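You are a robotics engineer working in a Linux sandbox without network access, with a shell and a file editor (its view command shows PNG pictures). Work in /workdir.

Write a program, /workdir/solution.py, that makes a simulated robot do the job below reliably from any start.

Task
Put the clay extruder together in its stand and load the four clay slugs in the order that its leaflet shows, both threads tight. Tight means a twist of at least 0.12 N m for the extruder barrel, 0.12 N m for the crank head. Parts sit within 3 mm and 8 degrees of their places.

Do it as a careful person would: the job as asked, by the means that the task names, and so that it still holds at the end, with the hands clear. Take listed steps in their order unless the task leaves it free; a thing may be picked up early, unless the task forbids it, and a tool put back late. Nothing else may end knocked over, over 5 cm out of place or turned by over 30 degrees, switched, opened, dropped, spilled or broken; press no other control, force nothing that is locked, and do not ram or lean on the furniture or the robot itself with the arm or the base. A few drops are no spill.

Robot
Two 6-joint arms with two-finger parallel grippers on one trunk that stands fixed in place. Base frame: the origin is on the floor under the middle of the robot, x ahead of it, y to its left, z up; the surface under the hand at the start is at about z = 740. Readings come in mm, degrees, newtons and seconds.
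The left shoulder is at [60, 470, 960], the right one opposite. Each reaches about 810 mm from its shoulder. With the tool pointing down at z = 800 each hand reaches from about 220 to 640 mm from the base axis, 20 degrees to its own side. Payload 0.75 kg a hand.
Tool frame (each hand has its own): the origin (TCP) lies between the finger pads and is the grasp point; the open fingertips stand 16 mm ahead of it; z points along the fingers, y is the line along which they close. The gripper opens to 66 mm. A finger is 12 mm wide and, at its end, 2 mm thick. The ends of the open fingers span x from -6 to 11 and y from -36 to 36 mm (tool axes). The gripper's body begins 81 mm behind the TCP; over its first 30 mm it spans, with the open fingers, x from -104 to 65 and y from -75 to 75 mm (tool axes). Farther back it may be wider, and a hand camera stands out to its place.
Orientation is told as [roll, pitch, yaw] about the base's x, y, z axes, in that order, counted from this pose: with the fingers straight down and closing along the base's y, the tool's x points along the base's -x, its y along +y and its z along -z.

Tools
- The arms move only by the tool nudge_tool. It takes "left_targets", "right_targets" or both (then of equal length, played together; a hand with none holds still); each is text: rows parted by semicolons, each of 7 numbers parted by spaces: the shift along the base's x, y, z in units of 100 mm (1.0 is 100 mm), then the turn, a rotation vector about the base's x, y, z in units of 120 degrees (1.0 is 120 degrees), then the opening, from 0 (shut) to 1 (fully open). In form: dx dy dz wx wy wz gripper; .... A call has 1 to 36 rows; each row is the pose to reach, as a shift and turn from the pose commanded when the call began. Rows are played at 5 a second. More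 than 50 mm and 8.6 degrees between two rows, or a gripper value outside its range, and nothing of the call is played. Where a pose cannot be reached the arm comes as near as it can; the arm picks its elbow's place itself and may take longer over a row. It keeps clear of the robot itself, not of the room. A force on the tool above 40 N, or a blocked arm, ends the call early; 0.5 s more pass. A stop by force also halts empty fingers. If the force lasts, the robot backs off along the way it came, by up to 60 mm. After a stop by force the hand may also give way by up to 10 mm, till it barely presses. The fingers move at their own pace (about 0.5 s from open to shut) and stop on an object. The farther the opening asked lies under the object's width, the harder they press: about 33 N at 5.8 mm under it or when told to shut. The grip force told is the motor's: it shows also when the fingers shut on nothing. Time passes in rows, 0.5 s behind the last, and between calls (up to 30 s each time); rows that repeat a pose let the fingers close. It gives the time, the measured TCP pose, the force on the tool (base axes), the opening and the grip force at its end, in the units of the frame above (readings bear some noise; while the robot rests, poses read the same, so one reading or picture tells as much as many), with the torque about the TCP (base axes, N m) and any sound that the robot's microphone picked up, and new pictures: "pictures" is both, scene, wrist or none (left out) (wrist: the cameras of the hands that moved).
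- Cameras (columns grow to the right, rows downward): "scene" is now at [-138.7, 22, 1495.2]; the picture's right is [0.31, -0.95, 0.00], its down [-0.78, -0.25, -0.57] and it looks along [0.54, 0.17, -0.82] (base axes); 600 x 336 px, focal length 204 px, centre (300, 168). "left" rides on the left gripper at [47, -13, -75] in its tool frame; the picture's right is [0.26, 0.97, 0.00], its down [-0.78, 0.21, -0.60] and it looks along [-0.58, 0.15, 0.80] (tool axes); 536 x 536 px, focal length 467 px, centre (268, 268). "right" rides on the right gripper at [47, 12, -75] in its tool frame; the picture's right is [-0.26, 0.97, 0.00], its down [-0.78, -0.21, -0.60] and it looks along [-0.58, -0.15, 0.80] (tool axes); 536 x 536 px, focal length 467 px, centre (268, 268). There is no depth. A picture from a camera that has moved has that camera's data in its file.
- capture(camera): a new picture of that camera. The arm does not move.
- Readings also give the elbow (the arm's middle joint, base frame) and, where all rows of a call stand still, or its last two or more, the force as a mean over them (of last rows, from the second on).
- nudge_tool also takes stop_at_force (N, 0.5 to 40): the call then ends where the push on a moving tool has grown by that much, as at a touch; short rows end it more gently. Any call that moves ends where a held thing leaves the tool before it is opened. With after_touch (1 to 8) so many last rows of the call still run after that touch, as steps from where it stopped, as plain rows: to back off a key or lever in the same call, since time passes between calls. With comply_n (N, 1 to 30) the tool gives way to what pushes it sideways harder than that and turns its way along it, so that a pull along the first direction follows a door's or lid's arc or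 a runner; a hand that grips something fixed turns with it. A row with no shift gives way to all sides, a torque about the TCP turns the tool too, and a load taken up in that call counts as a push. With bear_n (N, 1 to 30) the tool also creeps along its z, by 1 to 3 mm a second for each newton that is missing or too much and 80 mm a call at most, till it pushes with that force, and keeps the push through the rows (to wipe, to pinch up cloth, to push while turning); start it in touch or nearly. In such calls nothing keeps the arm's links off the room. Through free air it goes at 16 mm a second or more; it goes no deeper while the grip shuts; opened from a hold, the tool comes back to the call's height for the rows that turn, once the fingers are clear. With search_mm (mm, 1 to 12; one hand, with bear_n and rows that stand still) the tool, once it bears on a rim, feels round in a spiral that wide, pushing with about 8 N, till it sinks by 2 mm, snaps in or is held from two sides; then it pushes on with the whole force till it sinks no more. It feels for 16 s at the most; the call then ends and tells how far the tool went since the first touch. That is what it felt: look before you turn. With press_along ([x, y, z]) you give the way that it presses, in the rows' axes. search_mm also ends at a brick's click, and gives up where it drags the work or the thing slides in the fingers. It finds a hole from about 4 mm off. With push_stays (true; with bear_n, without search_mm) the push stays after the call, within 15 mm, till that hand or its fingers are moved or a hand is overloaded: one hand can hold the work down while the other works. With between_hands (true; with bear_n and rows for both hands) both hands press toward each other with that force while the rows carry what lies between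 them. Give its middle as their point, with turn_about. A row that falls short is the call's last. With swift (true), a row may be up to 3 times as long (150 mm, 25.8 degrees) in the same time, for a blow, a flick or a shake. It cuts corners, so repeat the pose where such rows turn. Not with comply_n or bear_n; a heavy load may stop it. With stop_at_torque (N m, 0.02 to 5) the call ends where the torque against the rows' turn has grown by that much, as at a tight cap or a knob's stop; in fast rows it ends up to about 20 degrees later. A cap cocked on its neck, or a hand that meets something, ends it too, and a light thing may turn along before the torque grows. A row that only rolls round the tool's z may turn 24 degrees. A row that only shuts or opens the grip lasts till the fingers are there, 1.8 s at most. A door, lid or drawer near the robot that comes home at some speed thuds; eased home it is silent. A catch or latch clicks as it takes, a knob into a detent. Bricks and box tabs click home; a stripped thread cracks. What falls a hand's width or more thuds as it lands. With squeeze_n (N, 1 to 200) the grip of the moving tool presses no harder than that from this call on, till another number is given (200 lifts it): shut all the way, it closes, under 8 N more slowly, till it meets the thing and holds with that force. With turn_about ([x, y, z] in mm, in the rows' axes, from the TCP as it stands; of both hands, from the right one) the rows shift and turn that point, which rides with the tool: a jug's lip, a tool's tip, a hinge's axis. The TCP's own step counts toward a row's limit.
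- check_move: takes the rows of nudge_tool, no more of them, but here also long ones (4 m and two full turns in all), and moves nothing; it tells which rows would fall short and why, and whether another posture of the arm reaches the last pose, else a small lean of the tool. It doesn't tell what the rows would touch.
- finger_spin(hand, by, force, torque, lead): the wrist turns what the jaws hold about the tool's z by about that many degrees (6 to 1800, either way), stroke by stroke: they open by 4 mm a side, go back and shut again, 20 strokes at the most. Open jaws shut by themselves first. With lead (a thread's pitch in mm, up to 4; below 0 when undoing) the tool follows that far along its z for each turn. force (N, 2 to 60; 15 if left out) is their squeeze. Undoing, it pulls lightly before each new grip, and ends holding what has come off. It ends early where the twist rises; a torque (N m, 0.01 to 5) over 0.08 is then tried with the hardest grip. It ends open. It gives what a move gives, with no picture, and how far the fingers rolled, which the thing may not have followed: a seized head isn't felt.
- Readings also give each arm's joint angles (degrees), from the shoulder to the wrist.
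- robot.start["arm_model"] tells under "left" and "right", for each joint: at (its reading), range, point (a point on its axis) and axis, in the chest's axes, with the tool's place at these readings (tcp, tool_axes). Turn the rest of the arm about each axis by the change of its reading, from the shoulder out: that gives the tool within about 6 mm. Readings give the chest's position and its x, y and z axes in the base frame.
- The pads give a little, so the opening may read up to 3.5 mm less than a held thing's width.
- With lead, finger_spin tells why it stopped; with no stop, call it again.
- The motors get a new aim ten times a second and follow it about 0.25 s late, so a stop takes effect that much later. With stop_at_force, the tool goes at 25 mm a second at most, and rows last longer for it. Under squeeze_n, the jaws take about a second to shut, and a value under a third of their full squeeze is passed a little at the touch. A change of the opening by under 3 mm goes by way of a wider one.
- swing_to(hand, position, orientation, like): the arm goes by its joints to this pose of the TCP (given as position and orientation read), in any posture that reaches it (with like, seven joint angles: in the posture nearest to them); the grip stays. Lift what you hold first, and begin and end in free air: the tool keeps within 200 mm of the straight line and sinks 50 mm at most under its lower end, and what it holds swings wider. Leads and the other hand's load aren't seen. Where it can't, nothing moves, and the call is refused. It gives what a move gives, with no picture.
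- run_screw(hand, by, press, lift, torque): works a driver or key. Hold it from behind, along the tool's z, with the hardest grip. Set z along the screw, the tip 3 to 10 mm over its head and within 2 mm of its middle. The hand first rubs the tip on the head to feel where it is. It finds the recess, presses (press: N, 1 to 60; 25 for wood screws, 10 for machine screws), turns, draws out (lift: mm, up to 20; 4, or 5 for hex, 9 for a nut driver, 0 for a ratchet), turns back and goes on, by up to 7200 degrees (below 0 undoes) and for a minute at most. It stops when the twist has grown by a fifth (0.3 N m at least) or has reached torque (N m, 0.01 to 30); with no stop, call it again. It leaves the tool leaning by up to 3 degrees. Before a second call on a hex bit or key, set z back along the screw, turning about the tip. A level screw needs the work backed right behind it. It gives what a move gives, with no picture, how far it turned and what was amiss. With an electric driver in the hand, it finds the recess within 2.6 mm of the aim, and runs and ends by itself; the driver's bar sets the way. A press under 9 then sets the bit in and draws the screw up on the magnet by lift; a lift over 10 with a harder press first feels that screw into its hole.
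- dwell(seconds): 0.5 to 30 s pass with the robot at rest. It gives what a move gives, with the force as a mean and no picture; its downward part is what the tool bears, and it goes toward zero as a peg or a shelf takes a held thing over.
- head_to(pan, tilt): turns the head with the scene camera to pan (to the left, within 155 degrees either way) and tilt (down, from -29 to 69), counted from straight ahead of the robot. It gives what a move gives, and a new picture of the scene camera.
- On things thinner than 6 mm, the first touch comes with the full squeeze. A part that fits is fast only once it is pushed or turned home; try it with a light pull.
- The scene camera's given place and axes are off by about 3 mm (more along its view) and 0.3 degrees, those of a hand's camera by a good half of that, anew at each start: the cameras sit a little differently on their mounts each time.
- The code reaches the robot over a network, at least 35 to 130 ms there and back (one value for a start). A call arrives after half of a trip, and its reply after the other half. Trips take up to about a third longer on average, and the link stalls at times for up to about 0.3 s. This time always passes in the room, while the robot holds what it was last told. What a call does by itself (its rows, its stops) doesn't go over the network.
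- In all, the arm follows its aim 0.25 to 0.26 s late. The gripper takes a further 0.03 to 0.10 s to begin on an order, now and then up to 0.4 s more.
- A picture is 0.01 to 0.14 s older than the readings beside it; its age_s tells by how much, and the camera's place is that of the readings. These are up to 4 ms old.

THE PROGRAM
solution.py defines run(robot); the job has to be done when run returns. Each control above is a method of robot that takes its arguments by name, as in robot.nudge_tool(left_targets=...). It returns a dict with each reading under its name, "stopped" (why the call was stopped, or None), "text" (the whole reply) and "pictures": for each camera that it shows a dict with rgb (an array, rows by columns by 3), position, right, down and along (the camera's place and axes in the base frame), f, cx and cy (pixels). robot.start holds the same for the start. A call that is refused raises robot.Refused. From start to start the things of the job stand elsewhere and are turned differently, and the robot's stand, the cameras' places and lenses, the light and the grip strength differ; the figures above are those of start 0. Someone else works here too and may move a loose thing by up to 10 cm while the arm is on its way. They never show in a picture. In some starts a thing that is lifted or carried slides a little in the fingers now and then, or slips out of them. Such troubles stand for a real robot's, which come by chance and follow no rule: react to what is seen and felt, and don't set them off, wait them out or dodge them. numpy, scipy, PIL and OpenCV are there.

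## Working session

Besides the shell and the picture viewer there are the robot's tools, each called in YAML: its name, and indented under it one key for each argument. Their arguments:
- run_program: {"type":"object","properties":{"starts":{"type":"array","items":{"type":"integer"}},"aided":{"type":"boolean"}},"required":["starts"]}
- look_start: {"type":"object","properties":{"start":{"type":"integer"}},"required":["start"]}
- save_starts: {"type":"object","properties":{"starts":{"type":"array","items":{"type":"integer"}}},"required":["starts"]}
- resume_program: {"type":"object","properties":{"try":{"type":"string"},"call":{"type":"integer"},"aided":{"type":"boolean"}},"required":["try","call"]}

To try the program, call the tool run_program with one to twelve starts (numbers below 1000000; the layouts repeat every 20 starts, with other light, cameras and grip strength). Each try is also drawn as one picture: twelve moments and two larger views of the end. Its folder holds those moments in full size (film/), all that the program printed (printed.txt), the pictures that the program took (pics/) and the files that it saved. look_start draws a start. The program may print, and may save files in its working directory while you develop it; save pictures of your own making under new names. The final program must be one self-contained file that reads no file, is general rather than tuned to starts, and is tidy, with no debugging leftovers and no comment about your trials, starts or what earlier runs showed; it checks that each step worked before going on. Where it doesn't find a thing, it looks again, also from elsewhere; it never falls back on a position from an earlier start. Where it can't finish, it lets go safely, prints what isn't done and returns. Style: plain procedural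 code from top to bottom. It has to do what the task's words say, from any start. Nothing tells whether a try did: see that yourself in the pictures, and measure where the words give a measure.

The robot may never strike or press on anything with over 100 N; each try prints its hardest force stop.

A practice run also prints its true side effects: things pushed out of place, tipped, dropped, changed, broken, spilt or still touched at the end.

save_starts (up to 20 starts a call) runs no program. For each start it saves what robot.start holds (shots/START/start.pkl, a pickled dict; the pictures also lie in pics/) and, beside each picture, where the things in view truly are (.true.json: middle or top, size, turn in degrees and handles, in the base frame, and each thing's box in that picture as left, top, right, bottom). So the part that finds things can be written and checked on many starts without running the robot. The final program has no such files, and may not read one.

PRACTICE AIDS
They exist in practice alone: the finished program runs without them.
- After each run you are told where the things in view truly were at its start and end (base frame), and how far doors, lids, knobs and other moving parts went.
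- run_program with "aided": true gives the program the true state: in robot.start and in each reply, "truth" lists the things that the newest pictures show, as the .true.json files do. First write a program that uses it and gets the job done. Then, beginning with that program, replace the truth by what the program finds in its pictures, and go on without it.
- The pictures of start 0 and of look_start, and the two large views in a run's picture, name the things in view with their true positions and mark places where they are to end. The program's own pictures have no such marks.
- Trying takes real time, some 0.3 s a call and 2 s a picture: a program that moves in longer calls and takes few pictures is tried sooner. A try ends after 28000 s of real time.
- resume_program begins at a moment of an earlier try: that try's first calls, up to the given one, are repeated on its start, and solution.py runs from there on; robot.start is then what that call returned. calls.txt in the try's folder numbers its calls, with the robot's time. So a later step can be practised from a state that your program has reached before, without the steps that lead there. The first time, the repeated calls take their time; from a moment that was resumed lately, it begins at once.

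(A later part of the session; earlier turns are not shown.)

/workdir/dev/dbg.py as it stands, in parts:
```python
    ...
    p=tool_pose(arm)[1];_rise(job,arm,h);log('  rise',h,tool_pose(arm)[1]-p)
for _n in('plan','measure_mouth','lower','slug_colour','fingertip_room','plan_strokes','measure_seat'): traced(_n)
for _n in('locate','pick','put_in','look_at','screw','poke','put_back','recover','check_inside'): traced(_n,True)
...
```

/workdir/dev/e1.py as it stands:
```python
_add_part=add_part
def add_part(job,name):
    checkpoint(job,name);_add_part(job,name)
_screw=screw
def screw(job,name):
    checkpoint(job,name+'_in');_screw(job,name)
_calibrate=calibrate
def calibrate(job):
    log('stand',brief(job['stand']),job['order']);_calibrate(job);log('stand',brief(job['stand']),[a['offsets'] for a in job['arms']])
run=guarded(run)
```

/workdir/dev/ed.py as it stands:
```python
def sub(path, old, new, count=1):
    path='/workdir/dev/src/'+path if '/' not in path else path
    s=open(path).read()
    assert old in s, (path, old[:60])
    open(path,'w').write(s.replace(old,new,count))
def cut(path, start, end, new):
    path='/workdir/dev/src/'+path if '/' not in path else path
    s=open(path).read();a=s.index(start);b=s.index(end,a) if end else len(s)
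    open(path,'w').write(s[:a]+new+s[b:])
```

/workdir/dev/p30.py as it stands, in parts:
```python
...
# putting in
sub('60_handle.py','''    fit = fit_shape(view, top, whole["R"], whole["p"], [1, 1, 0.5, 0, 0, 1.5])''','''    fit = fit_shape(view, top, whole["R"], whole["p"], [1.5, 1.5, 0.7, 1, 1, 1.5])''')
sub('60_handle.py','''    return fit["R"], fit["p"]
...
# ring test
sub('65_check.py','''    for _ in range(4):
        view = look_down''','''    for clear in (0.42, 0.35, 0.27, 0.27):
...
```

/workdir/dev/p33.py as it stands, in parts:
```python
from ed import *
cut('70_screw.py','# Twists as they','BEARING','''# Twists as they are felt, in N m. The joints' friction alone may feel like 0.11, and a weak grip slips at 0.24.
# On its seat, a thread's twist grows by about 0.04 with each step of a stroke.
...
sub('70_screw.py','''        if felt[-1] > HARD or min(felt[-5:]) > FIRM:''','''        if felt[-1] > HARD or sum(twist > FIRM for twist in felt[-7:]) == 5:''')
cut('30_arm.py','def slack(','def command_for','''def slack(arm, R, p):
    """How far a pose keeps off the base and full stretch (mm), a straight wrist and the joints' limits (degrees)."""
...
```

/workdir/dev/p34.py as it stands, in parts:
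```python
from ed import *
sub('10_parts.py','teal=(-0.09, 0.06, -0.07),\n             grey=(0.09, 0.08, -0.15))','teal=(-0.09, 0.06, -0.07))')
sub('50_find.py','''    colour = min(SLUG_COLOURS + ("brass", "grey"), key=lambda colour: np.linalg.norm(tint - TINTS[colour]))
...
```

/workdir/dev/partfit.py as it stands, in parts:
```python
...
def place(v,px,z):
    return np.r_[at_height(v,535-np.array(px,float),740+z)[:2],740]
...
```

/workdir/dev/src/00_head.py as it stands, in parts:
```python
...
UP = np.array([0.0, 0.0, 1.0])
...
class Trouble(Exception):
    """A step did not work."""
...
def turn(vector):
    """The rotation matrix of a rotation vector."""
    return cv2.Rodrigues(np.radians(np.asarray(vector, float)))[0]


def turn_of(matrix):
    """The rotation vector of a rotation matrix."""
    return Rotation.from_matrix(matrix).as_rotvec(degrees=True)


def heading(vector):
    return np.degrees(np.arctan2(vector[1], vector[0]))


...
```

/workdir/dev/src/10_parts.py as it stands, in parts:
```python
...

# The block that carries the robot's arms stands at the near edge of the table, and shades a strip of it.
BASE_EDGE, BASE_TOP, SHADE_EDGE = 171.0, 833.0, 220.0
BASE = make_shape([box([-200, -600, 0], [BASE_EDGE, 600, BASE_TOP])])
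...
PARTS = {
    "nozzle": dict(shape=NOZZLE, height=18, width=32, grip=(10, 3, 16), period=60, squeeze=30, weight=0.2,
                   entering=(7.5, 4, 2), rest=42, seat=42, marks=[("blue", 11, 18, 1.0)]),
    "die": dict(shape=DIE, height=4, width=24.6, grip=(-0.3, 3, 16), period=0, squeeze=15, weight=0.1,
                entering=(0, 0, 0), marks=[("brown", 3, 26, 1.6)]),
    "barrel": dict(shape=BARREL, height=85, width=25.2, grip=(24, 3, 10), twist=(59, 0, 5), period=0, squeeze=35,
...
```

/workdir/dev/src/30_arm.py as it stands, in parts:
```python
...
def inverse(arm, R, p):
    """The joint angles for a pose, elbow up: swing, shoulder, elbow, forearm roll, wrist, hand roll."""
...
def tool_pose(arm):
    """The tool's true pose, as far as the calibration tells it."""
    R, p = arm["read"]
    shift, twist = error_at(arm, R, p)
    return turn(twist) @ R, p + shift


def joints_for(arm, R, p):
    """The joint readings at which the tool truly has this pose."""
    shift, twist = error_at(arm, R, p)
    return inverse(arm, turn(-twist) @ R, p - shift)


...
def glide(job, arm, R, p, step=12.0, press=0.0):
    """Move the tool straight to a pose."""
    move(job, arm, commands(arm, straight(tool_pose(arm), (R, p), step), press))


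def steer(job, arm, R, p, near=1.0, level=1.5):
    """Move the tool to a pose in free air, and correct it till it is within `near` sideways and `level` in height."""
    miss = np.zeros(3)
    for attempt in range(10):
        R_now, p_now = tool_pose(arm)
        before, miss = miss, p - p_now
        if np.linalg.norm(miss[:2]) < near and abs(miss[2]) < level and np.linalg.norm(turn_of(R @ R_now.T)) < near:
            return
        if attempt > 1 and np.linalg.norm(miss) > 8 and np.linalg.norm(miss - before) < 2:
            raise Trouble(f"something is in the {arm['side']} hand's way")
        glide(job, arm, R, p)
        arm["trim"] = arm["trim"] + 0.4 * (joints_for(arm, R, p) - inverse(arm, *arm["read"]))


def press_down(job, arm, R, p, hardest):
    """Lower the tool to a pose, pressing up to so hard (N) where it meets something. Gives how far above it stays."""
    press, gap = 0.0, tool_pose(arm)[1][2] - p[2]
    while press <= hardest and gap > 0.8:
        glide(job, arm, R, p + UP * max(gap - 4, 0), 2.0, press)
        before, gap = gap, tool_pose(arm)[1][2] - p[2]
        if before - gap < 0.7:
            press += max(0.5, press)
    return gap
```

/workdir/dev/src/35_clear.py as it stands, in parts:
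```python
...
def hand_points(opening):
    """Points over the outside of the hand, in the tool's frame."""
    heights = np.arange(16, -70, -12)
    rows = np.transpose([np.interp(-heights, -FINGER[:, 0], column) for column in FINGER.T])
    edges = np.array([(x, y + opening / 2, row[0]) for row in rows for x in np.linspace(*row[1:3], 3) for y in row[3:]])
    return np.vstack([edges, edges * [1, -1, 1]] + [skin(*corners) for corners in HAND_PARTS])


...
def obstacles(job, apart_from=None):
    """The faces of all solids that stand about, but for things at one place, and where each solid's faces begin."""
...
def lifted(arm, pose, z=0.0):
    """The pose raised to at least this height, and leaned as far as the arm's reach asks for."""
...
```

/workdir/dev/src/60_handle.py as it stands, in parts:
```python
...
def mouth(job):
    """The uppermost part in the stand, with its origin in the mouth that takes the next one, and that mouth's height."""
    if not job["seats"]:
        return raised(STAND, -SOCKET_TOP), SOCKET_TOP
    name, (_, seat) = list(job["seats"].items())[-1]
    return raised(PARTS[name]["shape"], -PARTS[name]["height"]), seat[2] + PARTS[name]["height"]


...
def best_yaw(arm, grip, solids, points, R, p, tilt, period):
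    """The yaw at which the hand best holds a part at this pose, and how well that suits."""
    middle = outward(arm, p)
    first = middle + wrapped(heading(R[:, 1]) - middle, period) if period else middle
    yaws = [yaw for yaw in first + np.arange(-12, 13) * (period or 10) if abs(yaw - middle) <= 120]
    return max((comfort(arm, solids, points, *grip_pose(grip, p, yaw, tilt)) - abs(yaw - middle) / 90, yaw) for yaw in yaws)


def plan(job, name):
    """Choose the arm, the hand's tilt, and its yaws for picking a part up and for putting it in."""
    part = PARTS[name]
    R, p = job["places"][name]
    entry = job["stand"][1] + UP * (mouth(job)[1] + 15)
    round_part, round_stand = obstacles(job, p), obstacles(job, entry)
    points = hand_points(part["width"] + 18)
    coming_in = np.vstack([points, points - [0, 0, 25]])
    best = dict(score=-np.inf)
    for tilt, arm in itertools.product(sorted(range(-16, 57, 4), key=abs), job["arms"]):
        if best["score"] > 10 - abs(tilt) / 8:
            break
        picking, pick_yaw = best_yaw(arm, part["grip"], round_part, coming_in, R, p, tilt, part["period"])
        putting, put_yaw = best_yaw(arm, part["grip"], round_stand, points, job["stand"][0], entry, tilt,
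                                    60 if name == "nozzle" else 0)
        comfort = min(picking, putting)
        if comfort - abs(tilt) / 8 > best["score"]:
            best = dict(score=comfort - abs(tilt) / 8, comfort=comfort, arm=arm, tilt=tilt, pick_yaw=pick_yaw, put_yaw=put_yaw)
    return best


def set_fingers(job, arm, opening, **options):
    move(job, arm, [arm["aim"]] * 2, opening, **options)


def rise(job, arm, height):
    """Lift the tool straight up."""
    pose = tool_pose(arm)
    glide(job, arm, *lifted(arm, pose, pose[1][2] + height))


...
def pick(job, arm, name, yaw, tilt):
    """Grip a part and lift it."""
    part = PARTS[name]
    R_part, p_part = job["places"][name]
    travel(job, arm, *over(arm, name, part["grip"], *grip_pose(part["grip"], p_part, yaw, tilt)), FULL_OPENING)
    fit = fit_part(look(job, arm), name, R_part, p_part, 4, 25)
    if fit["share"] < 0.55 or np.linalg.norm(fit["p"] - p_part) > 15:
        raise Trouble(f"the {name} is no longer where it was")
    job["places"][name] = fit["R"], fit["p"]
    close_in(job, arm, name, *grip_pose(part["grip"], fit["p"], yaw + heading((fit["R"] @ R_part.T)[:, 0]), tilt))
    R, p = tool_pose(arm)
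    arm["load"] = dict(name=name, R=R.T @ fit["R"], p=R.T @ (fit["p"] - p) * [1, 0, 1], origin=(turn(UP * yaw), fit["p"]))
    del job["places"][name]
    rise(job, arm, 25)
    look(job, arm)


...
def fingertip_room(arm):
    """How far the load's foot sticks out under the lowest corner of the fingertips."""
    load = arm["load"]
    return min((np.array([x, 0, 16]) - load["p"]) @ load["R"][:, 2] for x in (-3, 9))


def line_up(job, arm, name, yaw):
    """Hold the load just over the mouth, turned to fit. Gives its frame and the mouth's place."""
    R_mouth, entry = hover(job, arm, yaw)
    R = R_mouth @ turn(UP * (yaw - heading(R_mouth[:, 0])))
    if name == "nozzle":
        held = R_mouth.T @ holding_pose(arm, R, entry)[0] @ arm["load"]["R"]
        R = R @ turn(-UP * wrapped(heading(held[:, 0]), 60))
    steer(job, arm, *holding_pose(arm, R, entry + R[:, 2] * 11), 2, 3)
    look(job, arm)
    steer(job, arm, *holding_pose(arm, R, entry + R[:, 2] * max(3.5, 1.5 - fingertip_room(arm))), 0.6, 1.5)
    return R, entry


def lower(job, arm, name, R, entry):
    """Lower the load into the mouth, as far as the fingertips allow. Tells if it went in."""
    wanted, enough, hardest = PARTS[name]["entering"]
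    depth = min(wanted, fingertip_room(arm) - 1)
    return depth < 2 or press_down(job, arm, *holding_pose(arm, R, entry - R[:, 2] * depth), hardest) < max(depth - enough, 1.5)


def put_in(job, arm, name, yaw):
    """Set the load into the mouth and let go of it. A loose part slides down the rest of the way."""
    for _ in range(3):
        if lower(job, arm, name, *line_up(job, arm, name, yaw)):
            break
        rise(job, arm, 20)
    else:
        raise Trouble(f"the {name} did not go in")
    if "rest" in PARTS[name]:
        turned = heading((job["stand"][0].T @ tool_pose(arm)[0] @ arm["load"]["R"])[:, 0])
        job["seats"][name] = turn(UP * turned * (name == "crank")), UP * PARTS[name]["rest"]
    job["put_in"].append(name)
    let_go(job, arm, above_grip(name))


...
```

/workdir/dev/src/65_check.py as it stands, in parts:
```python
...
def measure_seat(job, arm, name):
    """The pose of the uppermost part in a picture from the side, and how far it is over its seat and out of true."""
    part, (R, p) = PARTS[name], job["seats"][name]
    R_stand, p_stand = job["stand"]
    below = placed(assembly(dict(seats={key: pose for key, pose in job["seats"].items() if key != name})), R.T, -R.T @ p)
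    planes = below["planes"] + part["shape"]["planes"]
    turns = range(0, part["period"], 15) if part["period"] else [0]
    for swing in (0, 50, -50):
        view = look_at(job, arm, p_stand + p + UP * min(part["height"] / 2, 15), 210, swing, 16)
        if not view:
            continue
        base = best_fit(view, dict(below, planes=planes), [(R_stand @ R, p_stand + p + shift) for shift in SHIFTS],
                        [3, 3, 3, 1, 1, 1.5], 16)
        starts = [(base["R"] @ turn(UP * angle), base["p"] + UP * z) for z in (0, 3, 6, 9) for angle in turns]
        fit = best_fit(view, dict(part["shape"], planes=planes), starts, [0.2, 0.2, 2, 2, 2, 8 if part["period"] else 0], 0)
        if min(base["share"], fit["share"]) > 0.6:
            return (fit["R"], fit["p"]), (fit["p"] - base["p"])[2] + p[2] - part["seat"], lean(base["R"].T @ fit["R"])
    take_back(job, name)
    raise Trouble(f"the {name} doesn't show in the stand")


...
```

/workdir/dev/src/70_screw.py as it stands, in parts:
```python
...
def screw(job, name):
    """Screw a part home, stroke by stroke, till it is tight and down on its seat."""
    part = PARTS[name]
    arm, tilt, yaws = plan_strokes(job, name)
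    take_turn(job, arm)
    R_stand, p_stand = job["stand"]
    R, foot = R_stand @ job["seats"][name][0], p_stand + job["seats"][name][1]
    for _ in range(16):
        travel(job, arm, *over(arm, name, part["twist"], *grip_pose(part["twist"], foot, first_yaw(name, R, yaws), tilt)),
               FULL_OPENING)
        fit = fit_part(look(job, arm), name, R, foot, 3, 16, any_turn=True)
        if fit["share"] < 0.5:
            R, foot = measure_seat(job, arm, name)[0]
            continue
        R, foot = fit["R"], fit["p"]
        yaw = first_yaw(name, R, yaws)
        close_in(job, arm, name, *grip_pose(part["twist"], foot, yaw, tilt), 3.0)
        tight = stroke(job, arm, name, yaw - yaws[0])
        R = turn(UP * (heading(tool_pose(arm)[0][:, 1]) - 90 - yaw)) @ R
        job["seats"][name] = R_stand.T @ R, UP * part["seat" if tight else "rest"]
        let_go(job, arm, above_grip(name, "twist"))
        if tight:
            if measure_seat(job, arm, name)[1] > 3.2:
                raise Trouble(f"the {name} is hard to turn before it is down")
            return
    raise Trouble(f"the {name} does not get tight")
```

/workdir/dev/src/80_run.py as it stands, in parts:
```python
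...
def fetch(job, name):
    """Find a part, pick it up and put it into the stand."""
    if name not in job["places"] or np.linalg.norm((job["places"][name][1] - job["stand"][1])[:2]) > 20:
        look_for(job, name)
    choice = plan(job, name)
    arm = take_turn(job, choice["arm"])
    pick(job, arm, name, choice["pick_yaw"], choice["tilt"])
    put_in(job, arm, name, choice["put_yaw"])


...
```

```bash
cd /workdir/dev; cat > p35.py <<'EOF'
from ed import *
# 1 crank
sub('60_handle.py','''    """How far the load's foot sticks out under the lowest corner of the fingertips."""
    load = arm["load"]
    return min((np.array([x, 0, 16]) - load["p"]) @ load["R"][:, 2] for x in (-3, 9))
''','''    """How far the load may go into the mouth before the fingertips meet the rim. With the crank they pass outside it."""
    load = arm["load"]
    return np.inf if load["name"] == "crank" else min((np.array([x, 0, 16]) - load["p"]) @ load["R"][:, 2] for x in (-3, 9))
''')
sub('60_handle.py','''    """Lower the load into the mouth, as far as the fingertips allow. Tells if it went in."""
''','''    """Lower the load into the mouth as far as the fingertips allow, which with the die is not at all. Tells if it went in."""
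''')
sub('60_handle.py','return depth < 2 or press_down','return not wanted or press_down')
# 2 base
sub('10_parts.py','''# The block that carries the robot's arms stands at the near edge of the table, and shades a strip of it.
BASE_EDGE, BASE_TOP, SHADE_EDGE = 171.0, 833.0, 220.0''','''# The block that carries the robot's arms hangs over the near edge of the table, and shades a strip of it.
BASE_EDGE, BASE_TOP, SHADE_EDGE = 172.0, 835.0, 220.0''')
sub('60_handle.py','''    arm["load"] = dict(name=name, R=R.T @ fit["R"], p=R.T @ (fit["p"] - p) * [1, 0, 1], origin=(turn(UP * yaw), fit["p"]))
    del job["places"][name]
    rise(job, arm, 25)
''','''    off_base = np.array([np.clip(SHADE_EDGE - p[0], 0, 15), 0, 0])
    arm["load"] = dict(name=name, R=R.T @ fit["R"], p=R.T @ (fit["p"] - p) * [1, 0, 1],
                       origin=(turn(UP * yaw), fit["p"] + off_base))
    del job["places"][name]
    glide(job, arm, *lifted(arm, (R, p + off_base), p[2] + 25))
''')
# 3 yaw anew
cut('60_handle.py','def plan(job','def set_fingers','''def entry_yaw(job, arm, name, solids, grip, tilt):
    """How well it suits to bring a part to the mouth with this grip and tilt, and the best yaw for that."""
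    R, p = job["stand"]
    return best_yaw(arm, grip, solids, hand_points(PARTS[name]["width"] + 18), R, p + UP * (mouth(job)[1] + 15), tilt,
                    60 if name == "nozzle" else 0)


def plan(job, name):
    """Choose the arm and the hand's yaw and tilt for picking a part up, such that it can be put in as well."""
    part = PARTS[name]
    R, p = job["places"][name]
    round_part, round_stand = obstacles(job, p), obstacles(job, job["stand"][1])
    points = hand_points(part["width"] + 18)
    coming_in = np.vstack([points, points - [0, 0, 25]])
    best = dict(score=-np.inf)
    for tilt, arm in itertools.product(sorted(range(-16, 57, 4), key=abs), job["arms"]):
        if best["score"] > 10 - abs(tilt) / 8:
            break
        picking, yaw = best_yaw(arm, part["grip"], round_part, coming_in, R, p, tilt, part["period"])
        score = min(picking, entry_yaw(job, arm, name, round_stand, part["grip"], tilt)[0]) - abs(tilt) / 8
        if score > best["score"]:
            best = dict(score=score, arm=arm, yaw=yaw, tilt=tilt)
    return best


''')
sub('60_handle.py','''    """The yaw at which the hand best holds a part at this pose, and how well that suits."""''','''    """How well it suits to hold a part at this pose, and the best yaw for that."""''')
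sub('60_handle.py','''def line_up(job, arm, name, yaw):
    """Hold the load just over the mouth, turned to fit. Gives its frame and the mouth's place."""
''','''def line_up(job, arm, name):
    """Hold the load just over the mouth, turned to fit. Gives its frame and the mouth's place."""
    up = arm["load"]["R"][:, 2]
    suits, yaw = entry_yaw(job, arm, name, obstacles(job, job["stand"][1]), (0, *arm["load"]["p"][::2]), heading(-up[::-2]))
    if suits < -5:
        raise Trouble(f"the {name} has swung in the fingers, too far to be put in")
''')
sub('60_handle.py','def put_in(job, arm, name, yaw):','def put_in(job, arm, name):')
sub('60_handle.py','*line_up(job, arm, name, yaw)','*line_up(job, arm, name)')
sub('80_run.py','''choice["pick_yaw"], choice["tilt"])
    put_in(job, arm, name, choice["put_yaw"])''','''choice["yaw"], choice["tilt"])
    put_in(job, arm, name)''')
# 4 steer
cut('30_arm.py','def steer(job','def press_down','''def steer(job, arm, R, p, near=1.0, level=1.5):
    """Move the tool to a pose in free air, and correct it till it is within `near` sideways and `level` in height.

    Where the joints' friction makes it jump to and fro, more and more is allowed.
    """
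    miss = np.zeros(3)
    for attempt in range(14):
        R_now, p_now = tool_pose(arm)
        before, miss = miss, p - p_now
        off = max(np.linalg.norm(miss[:2]) / near, abs(miss[2]) / level, np.linalg.norm(turn_of(R @ R_now.T)) / near)
        if off < max(1, 0.4 + attempt / 7):
            return
        if attempt > 1 and np.linalg.norm(miss) > 8 and np.linalg.norm(miss - before) < 2:
            raise Trouble(f"something is in the {arm['side']} hand's way")
        glide(job, arm, R, p)
        arm["trim"] = arm["trim"] + 0.4 * (joints_for(arm, R, p) - inverse(arm, *arm["read"]))


''')
# 5 seat
sub('65_check.py','''    turns = range(0, part["period"], 15) if part["period"] else [0]
    for swing''','''    turns = range(0, part["period"], 15) if part["period"] else [0]
    wobble = 0.2 if "twist" in part else 2
    for swing''')
sub('65_check.py','[0.2, 0.2, 2, 2, 2, 8 if','[0.2, 0.2, 2, wobble, wobble, 8 if')
sub('70_screw.py','[1] > 3.2:','[1] > 2.8:')
sub('/workdir/dev/dbg.py',"for _n in('plan',","for _n in('plan','line_up',")
EOF
python3 p35.py; cd ..; cat dev/t_plan.py; cat dev/t_plan2.py; grep -h " plan " runs/026*/log.txt runs/027*/log.txt | grep -o "comfort=[-0-9.]*" | cut -d= -f2 | sort -n | head -20 | tr '\n' ' '
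```

```text
import sys,pickle,json,glob,time;sys.path.insert(0,'/workdir');sys.path.insert(0,'/workdir/dev')
from t_scene import *
def setup(s):
    th=truth(s);st=pickle.load(open(f'shots/{s}/start.pkl','rb'));v=make_view(st['pictures']['scene'])
    stand=(np.eye(3),np.append(th['extruder stand']['centre'][:2],TABLE));lf=find_leaflet(v,stand[1]) or (np.eye(3),stand[1]+[195,15,0])
    job=dict(arms=[new_arm(st,x) for x in('left','right')],stand=stand,leaflet=lf,seats={},places={},put_in=[],clutter=[])
    pos={k:(turn(UP*th[n]['yaw']),np.append(th[n]['centre'][:2],TABLE+15*(k=='die'))) for k,n in N.items() if n in th}
    for k,xy in {8:{'white':(186,130)},12:{'white':(194,126)}}.get(s,{}).items(): pos[k]=np.eye(3),np.append(xy,TABLE)
    t=th.get('label stand')
    if t: job['clutter'].append((box([-45,-35,0],[45,35,65]),np.eye(3),np.append(t['centre'][:2],TABLE)))
    return job,pos
if __name__=='__main__':
  for s in map(int,sys.argv[1:]) if sys.argv[1:] else range(20):
    job,pos=setup(s);job['places']=dict(pos);out='';t=time.time()
    for name in('nozzle','die','barrel',*SLUG_COLOURS,'piston','crank'):
        if name in pos:
            c=plan(job,name);del job['places'][name]
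            out+=' %s:%s%d/%.0f'%(name[:3],c['arm']['side'][0],c['tilt'],c['comfort'])+('!' if c['comfort']<4 else '')
        if 'seat' in PARTS[name]: job['seats'][name]=np.eye(3),UP*PARTS[name]['seat']
    print(s,out,'%.0fs'%(time.time()-t),flush=True)
import sys;sys.path.insert(0,'/workdir/dev')
from t_plan import *
np.set_printoptions(precision=0,suppress=True,linewidth=200)
ORDER=('nozzle','die','barrel',*SLUG_COLOURS,'piston','crank')
for a in sys.argv[1:]:
    s,name=a.split(':');s=int(s);job,pos=setup(s);k=ORDER.index(name)
    job['places']={n:pos[n] for n in ORDER[k:] if n in pos}
    for n in ORDER[:k]:
        if 'seat' in PARTS[n]: job['seats'][n]=np.eye(3),UP*PARTS[n]['seat']
    part=PARTS[name];R,p=pos[name];print(s,name,'at',p,'stand',job['stand'][1],'leaflet',job['leaflet'][1],round(heading(job['leaflet'][0][:,0])),{n:(q[1]-p)[:2] for n,q in job['places'].items() if 0<np.linalg.norm(q[1]-p)<130})
    entry=job['stand'][1]+UP*mouth(job)[1];rp,rs=obstacles(job,p),obstacles(job,entry);pts=hand_points(part['width']+18)
    for arm in job['arms']:
        o=''
        for tilt in range(-16,57,8):
            c,y=best_yaw(arm,part['grip'],rp,pts,R,p,tilt,part['period']);c2,y2=best_yaw(arm,part['grip'],rs,pts,np.eye(3),entry+UP*15,tilt,60 if name=='nozzle' else 0)
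            P=grip_pose(part['grip'],p,y,tilt);o+=' %d:[y%.0f s%.0f c%.0f|%.0f]'%(tilt,y,slack(arm,*P),clearance(rp,pts@P[0].T+P[1]),c2)
        print('  ',arm['side'][0],o)
1.00 1.52 2.01 2.47 2.94 3.07 3.20 3.50 3.70 4.56 4.70 4.86 4.92 5.24 5.75 5.98 6.68 6.94 7.13 7.46 
```

```bash
cd /workdir/dev; cat > p36.py <<'EOF'
from ed import *
sub('60_handle.py','''    up = arm["load"]["R"][:, 2]
    suits, yaw = entry_yaw(job, arm, name, obstacles(job, job["stand"][1]), (0, *arm["load"]["p"][::2]), heading(-up[::-2]))
''','''    up, foot = arm["load"]["R"][:, 2], arm["load"]["p"]
    tilt = heading([-up[2], -up[0]])
    suits, yaw = entry_yaw(job, arm, name, obstacles(job, job["stand"][1]), (0, foot[0], foot[2]), tilt)
''')
sub('/workdir/dev/t_plan.py',"c=plan(job,name);del","c=plan(job,name);c['comfort']=c['score']+abs(c['tilt'])/8;del")
EOF
python3 p36.py; cd ..; python3 dev/build.py; timeout 500 python3 dev/t_plan.py 8 12 13 14 19; python3 dev/build.py dev/dbg.py dev/e1.py; python3 -c "import solution"
```

```text
1461 lines
8  noz:r0/10 die:r0/10 bar:l4/10 pur:r16/10 whi:l28/5 pin:r4/9 bla:l8/9 pis:r0/10 cra:l8/9 9s
12  noz:r20/9 die:l4/10 bar:l20/10 whi:l24/9 pin:l8/10 pis:r24/10 cra:l0/10 7s
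13  noz:r28/9 die:l4/10 bar:r28/10 pur:l20/5 whi:l4/10 pin:r28/10 bla:l0/10 pis:r28/10 cra:l0/10 5s
14  noz:r4/10 die:r4/9 bar:r4/10 pur:l16/10 pin:r8/10 bla:l16/10 pis:r20/10 cra:r8/9 4s
19  noz:r32/10 die:r24/9 bar:l28/10 pur:l0/10 whi:l16/10 bla:l-4/10 pis:r28/10 cra:l0/9 6s
1608 lines
```

run_program:
  starts: [158,173,174,179,168,165,171,166,160,161,162,167]

```text
start 158: the program ran to its end; ended at 1517 s after 733 calls; force stops 0; side effects: none; picture: runs/028_start158/film.png
truly, at the start (base frame, mm): extruder nozzle middle [549.0, -183.0, 749.0], turned -124.0 degrees; die disc middle [606.0, -36.0, 757.0], turned -101.0 degrees; purple clay slug middle [370.0, -64.0, 747.0], turned 85.0 degrees; white clay slug middle [408.0, 191.0, 747.0], turned 56.0 degrees; pink clay slug middle [322.0, 3.0, 747.0], turned 174.0 degrees; black clay slug middle [499.0, 194.0, 747.0], turned -72.0 degrees; brass piston middle [361.0, -126.0, 748.0], turned -28.0 degrees; extruder barrel middle [395.0, -236.0, 783.0], turned 67.0 degrees; crank head middle [555.0, 225.0, 779.0], turned 19.0 degrees; oval teal stone middle [415.0, -285.0, 745.0], turned -90.0 degrees; extruder stand middle [475.0, 35.0, 765.0], turned -90.0 degrees; small daisy stone middle [380.0, -332.0, 745.0], turned -70.0 degrees; round yellow stone middle [480.0, -285.0, 745.0], turned -105.0 degrees; die rest middle [606.0, -36.0, 747.0], turned -101.0 degrees; label middle [443.0, 373.0, 802.0], turned -90.0 degrees; label stand middle [445.0, 373.0, 771.0], turned -90.0 degrees
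truly, at the end (base frame, mm): extruder nozzle middle [475.0, 35.0, 791.0], turned -152.0 degrees; extruder barrel middle [475.0, 35.0, 833.0], turned 140.0 degrees; crank head middle [475.0, 35.0, 904.0], turned 42.0 degrees; label middle [443.0, 373.0, 802.0], turned -90.0 degrees; brass necklace middle [444.0, -490.0, 753.0], turned -90.0 degrees; pink mailer right inner wall middle [393.0, 463.0, 741.0], turned to -0.0 degrees (shut 90.0, open 0.0); pink mailer right front ear middle [315.0, 534.0, 741.0], turned to -0.0 degrees (shut 90.0, open 0.0); pink mailer right outer wall middle [393.0, 525.0, 741.0], turned to -0.0 degrees (shut 90.0, open 0.0); setting pad middle [445.0, -490.0, 745.0], turned -90.0 degrees; label stand middle [445.0, 373.0, 771.0], turned -90.0 degrees; small daisy stone middle [380.0, -332.0, 745.0], turned -70.0 degrees; pink mailer right back ear middle [471.0, 534.0, 741.0], turned to 0.0 degrees (shut 90.0, open 0.0); pink mailer front wall middle [314.0, 635.0, 741.0], turned to 0.0 degrees (shut 90.0, open 0.0); purple teardrop stone middle [448.0, -334.0, 745.0], turned -115.0 degrees; pink mailer middle [393.0, 635.0, 741.0], turned -90.0 degrees; pink mailer back wall middle [473.0, 635.0, 741.0], turned to -0.0 degrees (shut 90.0, open 0.0)
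truly, parts that move: pink mailer right inner wall turns from 90 (shut) to 0 (open) degrees: -0 at the start, -0 to -0 on the way, -0 at the end; pink mailer right front ear turns from 90 (shut) to 0 (open) degrees: -0 at the start, -0 to -0 on the way, -0 at the end; pink mailer right outer wall turns from 90 (shut) to 0 (open) degrees: -0 at the start, -0 to -0 on the way, -0 at the end; pink mailer right back ear turns from 90 (shut) to 0 (open) degrees: 0 at the start, 0 to 0 on the way, 0 at the end; pink mailer front wall turns from 90 (shut) to 0 (open) degrees: 0 at the start, 0 to 0 on the way, 0 at the end; pink mailer back wall turns from 90 (shut) to 0 (open) degrees: -0 at the start, -0 to -0 on the way, -0 at the end; pink mailer right wall top turns from 90 (shut) to 0 (open) degrees: -0 at the start, -0 to -0 on the way, -0 at the end; pink mailer right lid wing turns from 90 (shut) to 0 (open) degrees: 0 at the start, 0 to 0 on the way, 0 at the end
The extruder is put together and loaded, and both threads are tight.

start 173: the program ran to its end; ended at 1192 s after 587 calls; force stops 0; side effects: none; picture: runs/028_start173/film.png
truly, at the start (base frame, mm): extruder nozzle middle [333.0, -184.0, 749.0], turned 97.0 degrees; white clay slug middle [539.0, 174.0, 747.0], turned 44.0 degrees; pink clay slug middle [399.0, -101.0, 747.0], turned -71.0 degrees; black clay slug middle [512.0, 293.0, 747.0], turned 91.0 degrees; brass piston middle [475.0, -29.0, 748.0], turned -177.0 degrees; extruder barrel middle [533.0, -19.0, 783.0], turned -161.0 degrees; crank head middle [422.0, 223.0, 779.0], turned 54.0 degrees; oval teal stone middle [365.0, -235.0, 745.0], turned -90.0 degrees; die rest middle [299.0, -44.0,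 747.0], turned -88.0 degrees; small daisy stone middle [330.0, -282.0, 745.0], turned -70.0 degrees; round yellow stone middle [430.0, -235.0, 745.0], turned -105.0 degrees; purple teardrop stone middle [398.0, -284.0, 745.0], turned -115.0 degrees; square pink stone middle [465.0, -282.0, 745.0], turned -80.0 degrees; extruder stand middle [425.0, 85.0, 765.0], turned -90.0 degrees; label middle [393.0, 423.0, 802.0], turned -90.0 degrees; brass necklace middle [394.0, -440.0, 753.0], turned -90.0 degrees
truly, at the end (base frame, mm): extruder nozzle middle [425.0, 85.0, 791.0], turned 29.0 degrees; extruder barrel middle [425.0, 85.0, 833.0], turned -129.0 degrees; crank head middle [425.0, 85.0, 905.0], turned 50.0 degrees; label middle [393.0, 423.0, 802.0], turned -90.0 degrees; label stand middle [395.0, 423.0, 771.0], turned -90.0 degrees; brass necklace middle [394.0, -440.0, 753.0], turned -90.0 degrees; pink mailer right inner wall middle [343.0, 513.0, 741.0], turned to -0.0 degrees (shut 90.0, open 0.0); setting pad middle [395.0, -440.0, 745.0], turned -90.0 degrees; pink mailer right outer wall middle [343.0, 575.0, 741.0], turned to -0.0 degrees (shut 90.0, open 0.0); pink mailer right front ear middle [265.0, 584.0, 741.0], turned to -0.0 degrees (shut 90.0, open 0.0); pink mailer right back ear middle [421.0, 584.0, 741.0], turned to 0.0 degrees (shut 90.0, open 0.0); small daisy stone middle [330.0, -282.0, 745.0], turned -70.0 degrees; pink mailer right lid wing middle [503.0, 591.0, 741.0], turned to 0.0 degrees (shut 90.0, open 0.0); pink mailer middle [343.0, 685.0, 741.0], turned -90.0 degrees; pink mailer front wall middle [263.0, 685.0, 741.0], turned to 0.0 degrees (shut 90.0, open 0.0); pink mailer back wall middle [423.0, 685.0, 741.0],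 turned to -0.0 degrees (shut 90.0, open 0.0)
truly, parts that move: pink mailer right inner wall turns from 90 (shut) to 0 (open) degrees: -0 at the start, -0 to -0 on the way, -0 at the end; pink mailer right outer wall turns from 90 (shut) to 0 (open) degrees: -0 at the start, -0 to -0 on the way, -0 at the end; pink mailer right front ear turns from 90 (shut) to 0 (open) degrees: -0 at the start, -0 to -0 on the way, -0 at the end; pink mailer right back ear turns from 90 (shut) to 0 (open) degrees: 0 at the start, 0 to 0 on the way, 0 at the end; pink mailer right wall top turns from 90 (shut) to 0 (open) degrees: -0 at the start, -0 to -0 on the way, -0 at the end; pink mailer right lid wing turns from 90 (shut) to 0 (open) degrees: 0 at the start, 0 to 0 on the way, 0 at the end; pink mailer front wall turns from 90 (shut) to 0 (open) degrees: 0 at the start, 0 to 0 on the way, 0 at the end; pink mailer back wall turns from 90 (shut) to 0 (open) degrees: -0 at the start, -0 to -0 on the way, -0 at the end
The extruder is put together and loaded, and both threads are tight.

start 174: the program ran to its end; ended at 1198 s after 586 calls; force stops 0; side effects: none; picture: runs/028_start174/film.png
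truly, at the start (base frame, mm): extruder nozzle middle [460.0, -272.0, 749.0], turned 77.0 degrees; purple clay slug middle [410.0, 134.0, 747.0], turned -170.0 degrees; black clay slug middle [450.0, 129.0, 747.0], turned 43.0 degrees; extruder barrel middle [307.0, -176.0, 783.0], turned -143.0 degrees; crank head middle [314.0, 55.0, 779.0], turned 13.0 degrees; die rest middle [381.0, -200.0, 747.0], turned -91.0 degrees; oval teal stone middle [365.0, -335.0, 745.0], turned -90.0 degrees; round yellow stone middle [430.0, -335.0, 745.0], turned -105.0 degrees; purple teardrop stone middle [398.0, -384.0, 745.0], turned -115.0 degrees; small daisy stone middle [330.0, -382.0, 745.0], turned -70.0 degrees; square pink stone middle [465.0, -382.0, 745.0], turned -80.0 degrees; label middle [393.0, 323.0, 802.0], turned -90.0 degrees; extruder stand middle [425.0, -15.0, 765.0], turned -90.0 degrees; label stand middle [395.0, 323.0, 771.0], turned -90.0 degrees; brass necklace middle [394.0, -540.0, 753.0], turned -90.0 degrees; setting pad middle [395.0, -540.0, 745.0], turned -90.0 degrees
truly, at the end (base frame, mm): extruder nozzle middle [425.0, -15.0, 791.0], turned 88.0 degrees; extruder barrel middle [425.0, -15.0, 833.0], turned -142.0 degrees; crank head middle [425.0, -15.0, 904.0], turned -39.0 degrees; label middle [393.0, 323.0, 802.0], turned -90.0 degrees; pink mailer right outer wall middle [343.0, 475.0, 741.0], turned to -0.0 degrees (shut 90.0, open 0.0); brass necklace middle [394.0, -540.0, 753.0], turned -90.0 degrees; pink mailer right inner wall middle [343.0, 413.0, 741.0], turned to -0.0 degrees (shut 90.0, open 0.0); small daisy stone middle [330.0, -382.0, 745.0], turned -70.0 degrees; setting pad middle [395.0, -540.0, 745.0],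 turned -90.0 degrees; pink mailer right front ear middle [265.0, 484.0, 741.0], turned to -0.0 degrees (shut 90.0, open 0.0); purple teardrop stone middle [398.0, -384.0, 745.0], turned -115.0 degrees; pink mailer right back ear middle [421.0, 484.0, 741.0], turned to 0.0 degrees (shut 90.0, open 0.0); pink mailer middle [343.0, 585.0, 741.0], turned -90.0 degrees; label stand middle [395.0, 323.0, 771.0], turned -90.0 degrees; oval teal stone middle [365.0, -335.0, 745.0], turned -90.0 degrees; pink mailer front wall middle [263.0, 585.0, 741.0], turned to 0.0 degrees (shut 90.0, open 0.0)
truly, parts that move: pink mailer right outer wall turns from 90 (shut) to 0 (open) degrees: -0 at the start, -0 to -0 on the way, -0 at the end; pink mailer right inner wall turns from 90 (shut) to 0 (open) degrees: -0 at the start, -0 to -0 on the way, -0 at the end; pink mailer right front ear turns from 90 (shut) to 0 (open) degrees: -0 at the start, -0 to -0 on the way, -0 at the end; pink mailer right back ear turns from 90 (shut) to 0 (open) degrees: 0 at the start, 0 to 0 on the way, 0 at the end; pink mailer front wall turns from 90 (shut) to 0 (open) degrees: 0 at the start, 0 to 0 on the way, 0 at the end; pink mailer back wall turns from 90 (shut) to 0 (open) degrees: -0 at the start, -0 to -0 on the way, -0 at the end; pink mailer right lid wing turns from 90 (shut) to 0 (open) degrees: 0 at the start, 0 to 0 on the way, 0 at the end; pink mailer right wall top turns from 90 (shut) to 0 (open) degrees: -0 at the start, -0 to -0 on the way, -0 at the end
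The extruder is put together and loaded, and both threads are tight.

start 179: the program ran to its end; ended at 1217 s after 591 calls; force stops 0; side effects: none; picture: runs/028_start179/film.png
truly, at the start (base frame, mm): extruder nozzle middle [520.0, -43.0, 749.0], turned -85.0 degrees; die disc middle [434.0, -112.0, 757.0], turned -77.0 degrees; pink clay slug middle [507.0, 215.0, 747.0], turned 25.0 degrees; black clay slug middle [412.0, 207.0, 747.0], turned -100.0 degrees; brass piston middle [405.0, -34.0, 748.0], turned 134.0 degrees; extruder barrel middle [349.0, -110.0, 783.0], turned -124.0 degrees; crank head middle [413.0, 312.0, 779.0], turned 146.0 degrees; label middle [393.0, 423.0, 802.0], turned -90.0 degrees; label stand middle [395.0, 423.0, 771.0], turned -90.0 degrees; die rest middle [434.0, -112.0, 747.0], turned -77.0 degrees; extruder stand middle [425.0, 85.0, 765.0], turned -90.0 degrees; pink mailer right inner wall middle [343.0, 513.0, 741.0], turned to -0.0 degrees (shut 90.0, open 0.0); oval teal stone middle [365.0, -235.0, 745.0], turned -90.0 degrees; pink mailer right wall top middle [343.0, 544.0, 741.0], turned to -0.0 degrees (shut 90.0, open 0.0); round yellow stone middle [430.0, -235.0, 745.0], turned -105.0 degrees; small daisy stone middle [330.0, -282.0, 745.0], turned -70.0 degrees
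truly, at the end (base frame, mm): extruder nozzle middle [425.0, 85.0, 791.0], turned -93.0 degrees; extruder barrel middle [425.0, 85.0, 833.0], turned -62.0 degrees; crank head middle [425.0, 85.0, 904.0], turned 43.0 degrees; label middle [393.0, 423.0, 802.0], turned -90.0 degrees; label stand middle [395.0, 423.0, 771.0], turned -90.0 degrees; brass necklace middle [394.0, -440.0, 753.0], turned -90.0 degrees; pink mailer right inner wall middle [343.0, 513.0, 741.0], turned to -0.0 degrees (shut 90.0, open 0.0); setting pad middle [395.0, -440.0, 745.0], turned -90.0 degrees; pink mailer right outer wall middle [343.0, 575.0, 741.0], turned to -0.0 degrees (shut 90.0, open 0.0); pink mailer right front ear middle [265.0, 584.0, 741.0], turned to -0.0 degrees (shut 90.0, open 0.0); pink mailer right back ear middle [421.0, 584.0, 741.0], turned to 0.0 degrees (shut 90.0, open 0.0); small daisy stone middle [330.0, -282.0, 745.0], turned -70.0 degrees; pink mailer right lid wing middle [503.0, 591.0, 741.0], turned to 0.0 degrees (shut 90.0, open 0.0); pink mailer middle [343.0, 685.0, 741.0], turned -90.0 degrees; pink mailer front wall middle [263.0, 685.0, 741.0], turned to 0.0 degrees (shut 90.0, open 0.0); pink mailer back wall middle [423.0, 685.0, 741.0], turned to -0.0 degrees (shut 90.0, open 0.0)
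truly, parts that move: pink mailer right inner wall turns from 90 (shut) to 0 (open) degrees: -0 at the start, -0 to -0 on the way, -0 at the end; pink mailer right wall top turns from 90 (shut) to 0 (open) degrees: -0 at the start, -0 to -0 on the way, -0 at the end; pink mailer right outer wall turns from 90 (shut) to 0 (open) degrees: -0 at the start, -0 to -0 on the way, -0 at the end; pink mailer right front ear turns from 90 (shut) to 0 (open) degrees: -0 at the start, -0 to -0 on the way, -0 at the end; pink mailer right back ear turns from 90 (shut) to 0 (open) degrees: 0 at the start, 0 to 0 on the way, 0 at the end; pink mailer right lid wing turns from 90 (shut) to 0 (open) degrees: 0 at the start, 0 to 0 on the way, 0 at the end; pink mailer front wall turns from 90 (shut) to 0 (open) degrees: 0 at the start, 0 to 0 on the way, 0 at the end; pink mailer back wall turns from 90 (shut) to 0 (open) degrees: -0 at the start, -0 to -0 on the way, -0 at the end
The extruder is put together and loaded, and both threads are tight.

start 168: the program ran to its end; ended at 1405 s after 650 calls; force stops 0; side effects: none; picture: runs/028_start168/film.png
truly, at the start (base frame, mm): extruder nozzle middle [449.0, -240.0, 749.0], turned 160.0 degrees; die disc middle [448.0, -144.0, 757.0], turned -111.0 degrees; purple clay slug middle [374.0, -124.0, 747.0], turned -153.0 degrees; pink clay slug middle [238.0, 15.0, 747.0], turned -72.0 degrees; black clay slug middle [226.0, 144.0, 747.0], turned 120.0 degrees; brass piston middle [318.0, -143.0, 748.0], turned -168.0 degrees; extruder barrel middle [318.0, 116.0, 783.0], turned -175.0 degrees; crank head middle [425.0, 119.0, 779.0], turned 128.0 degrees; die rest middle [448.0, -144.0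, 747.0], turned -111.0 degrees; round yellow stone middle [380.0, -335.0, 745.0], turned -105.0 degrees; extruder stand middle [375.0, -15.0, 765.0], turned -90.0 degrees; purple teardrop stone middle [348.0, -384.0, 745.0], turned -115.0 degrees; square pink stone middle [415.0, -382.0, 745.0], turned -80.0 degrees; small daisy stone middle [280.0, -382.0, 745.0], turned -70.0 degrees; label middle [343.0, 323.0, 802.0], turned -90.0 degrees; extruder leaflet middle [623.0, -10.0, 873.0], turned -93.0 degrees
truly, at the end (base frame, mm): extruder nozzle middle [375.0, -15.0, 791.0], turned 147.0 degrees; extruder barrel middle [375.0, -15.0, 833.0], turned 150.0 degrees; crank head middle [375.0, -15.0, 904.0], turned 32.0 degrees; label middle [343.0, 323.0, 802.0], turned -90.0 degrees; brass necklace middle [344.0, -540.0, 753.0], turned -90.0 degrees; pink mailer right outer wall middle [293.0, 475.0, 741.0], turned to -0.0 degrees (shut 90.0, open 0.0); pink mailer right back ear middle [371.0, 484.0, 741.0], turned to 0.0 degrees (shut 90.0, open 0.0); pink mailer right wall top middle [293.0, 444.0, 741.0], turned to -0.0 degrees (shut 90.0, open 0.0); setting pad middle [345.0, -540.0, 745.0], turned -90.0 degrees; pink mailer right inner wall middle [293.0, 413.0, 741.0], turned to -0.0 degrees (shut 90.0, open 0.0); purple teardrop stone middle [348.0, -384.0, 745.0], turned -115.0 degrees; small daisy stone middle [280.0, -382.0, 745.0], turned -70.0 degrees; label stand middle [345.0, 323.0, 771.0], turned -90.0 degrees; square pink stone middle [415.0, -382.0, 745.0], turned -80.0 degrees; pink mailer right front ear middle [215.0, 484.0, 741.0], turned to -0.0 degrees (shut 90.0, open 0.0); pink mailer middle [293.0, 585.0, 741.0], turned -90.0 degrees
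truly, parts that move: pink mailer right outer wall turns from 90 (shut) to 0 (open) degrees: -0 at the start, -0 to -0 on the way, -0 at the end; pink mailer right back ear turns from 90 (shut) to 0 (open) degrees: 0 at the start, 0 to 0 on the way, 0 at the end; pink mailer right wall top turns from 90 (shut) to 0 (open) degrees: -0 at the start, -0 to -0 on the way, -0 at the end; pink mailer right inner wall turns from 90 (shut) to 0 (open) degrees: -0 at the start, -0 to -0 on the way, -0 at the end; pink mailer right front ear turns from 90 (shut) to 0 (open) degrees: -0 at the start, -0 to -0 on the way, -0 at the end; pink mailer right lid wing turns from 90 (shut) to 0 (open) degrees: 0 at the start, 0 to 0 on the way, 0 at the end; pink mailer lid turns from 90 (shut) to 0 (open) degrees: -0 at the start, -0 to -0 on the way, -0 at the end
white: the white is no longer where it was
The extruder is put together and loaded, and both threads are tight.

start 165: the program ran to its end; ended at 1213 s after 603 calls; force stops 0; side effects: none; picture: runs/028_start165/film.png
truly, at the start (base frame, mm): extruder nozzle middle [531.0, 5.0, 749.0], turned 164.0 degrees; die disc middle [336.0, -91.0, 757.0], turned -115.0 degrees; purple clay slug middle [490.0, 170.0, 747.0], turned 75.0 degrees; white clay slug middle [405.0, -122.0, 747.0], turned 29.0 degrees; extruder barrel middle [238.0, 74.0, 783.0], turned 2.0 degrees; crank head middle [498.0, -181.0, 779.0], turned 146.0 degrees; label middle [393.0, 373.0, 802.0], turned -90.0 degrees; label stand middle [395.0, 373.0, 771.0], turned -90.0 degrees; die rest middle [336.0, -91.0, 747.0], turned -115.0 degrees; extruder stand middle [425.0, 35.0, 765.0], turned -90.0 degrees; oval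 teal stone middle [365.0, -285.0, 745.0], turned -90.0 degrees; round yellow stone middle [430.0, -285.0, 745.0], turned -105.0 degrees; small daisy stone middle [330.0, -332.0, 745.0], turned -70.0 degrees; purple teardrop stone middle [398.0, -334.0, 745.0], turned -115.0 degrees; pink mailer right inner wall middle [343.0, 463.0, 741.0], turned to -0.0 degrees (shut 90.0, open 0.0); square pink stone middle [465.0, -332.0, 745.0], turned -80.0 degrees
truly, at the end (base frame, mm): extruder nozzle middle [425.0, 35.0, 791.0], turned 149.0 degrees; extruder barrel middle [425.0, 35.0, 833.0], turned 127.0 degrees; crank head middle [425.0, 35.0, 904.0], turned 145.0 degrees; label middle [393.0, 373.0, 802.0], turned -90.0 degrees; brass necklace middle [394.0, -490.0, 753.0], turned -90.0 degrees; pink mailer right inner wall middle [343.0, 463.0, 741.0], turned to -0.0 degrees (shut 90.0, open 0.0); setting pad middle [395.0, -490.0, 745.0], turned -90.0 degrees; label stand middle [395.0, 373.0, 771.0], turned -90.0 degrees; pink mailer right outer wall middle [343.0, 525.0, 741.0], turned to -0.0 degrees (shut 90.0, open 0.0); pink mailer right front ear middle [265.0, 534.0, 741.0], turned to -0.0 degrees (shut 90.0, open 0.0); pink mailer right back ear middle [421.0, 534.0, 741.0], turned to 0.0 degrees (shut 90.0, open 0.0); small daisy stone middle [330.0, -332.0, 745.0], turned -70.0 degrees; purple teardrop stone middle [398.0, -334.0, 745.0], turned -115.0 degrees; pink mailer middle [343.0, 635.0, 741.0], turned -90.0 degrees; pink mailer front wall middle [264.0, 635.0, 741.0], turned to 0.0 degrees (shut 90.0, open 0.0); pink mailer right lid wing middle [503.0, 541.0, 741.0], turned to 0.0 degrees (shut 90.0, open 0.0)
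truly, parts that move: pink mailer right inner wall turns from 90 (shut) to 0 (open) degrees: -0 at the start, -0 to -0 on the way, -0 at the end; pink mailer right outer wall turns from 90 (shut) to 0 (open) degrees: -0 at the start, -0 to -0 on the way, -0 at the end; pink mailer right front ear turns from 90 (shut) to 0 (open) degrees: -0 at the start, -0 to -0 on the way, -0 at the end; pink mailer right back ear turns from 90 (shut) to 0 (open) degrees: 0 at the start, 0 to 0 on the way, 0 at the end; pink mailer front wall turns from 90 (shut) to 0 (open) degrees: 0 at the start, 0 to 0 on the way, 0 at the end; pink mailer back wall turns from 90 (shut) to 0 (open) degrees: -0 at the start, -0 to -0 on the way, -0 at the end; pink mailer right wall top turns from 90 (shut) to 0 (open) degrees: -0 at the start, -0 to -0 on the way, -0 at the end; pink mailer right lid wing turns from 90 (shut) to 0 (open) degrees: 0 at the start, 0 to 0 on the way, 0 at the end
The extruder is put together and loaded, and both threads are tight.

start 171: the program ran to its end; ended at 1236 s after 632 calls; force stops 0; side effects: none; picture: runs/028_start171/film.png
truly, at the start (base frame, mm): extruder nozzle middle [492.0, -127.0, 749.0], turned -9.0 degrees; die disc middle [311.0, -198.0, 757.0], turned -105.0 degrees; purple clay slug middle [279.0, 29.0, 747.0], turned 128.0 degrees; white clay slug middle [280.0, -107.0, 747.0], turned 89.0 degrees; pink clay slug middle [298.0, 93.0, 747.0], turned 103.0 degrees; black clay slug middle [231.0, -101.0, 747.0], turned 128.0 degrees; brass piston middle [490.0, -177.0, 748.0], turned -103.0 degrees; extruder barrel middle [417.0, 118.0, 783.0], turned -132.0 degrees; crank head middle [489.0, 43.0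, 779.0], turned -140.0 degrees; die rest middle [311.0, -198.0, 747.0], turned -105.0 degrees; extruder stand middle [375.0, -65.0, 765.0], turned -90.0 degrees; label middle [343.0, 273.0, 802.0], turned -90.0 degrees; label stand middle [345.0, 273.0, 771.0], turned -90.0 degrees; extruder leaflet middle [666.0, -114.0, 873.0], turned -96.0 degrees; purple teardrop stone middle [348.0, -434.0, 745.0], turned -115.0 degrees; small daisy stone middle [280.0, -432.0, 745.0], turned -70.0 degrees
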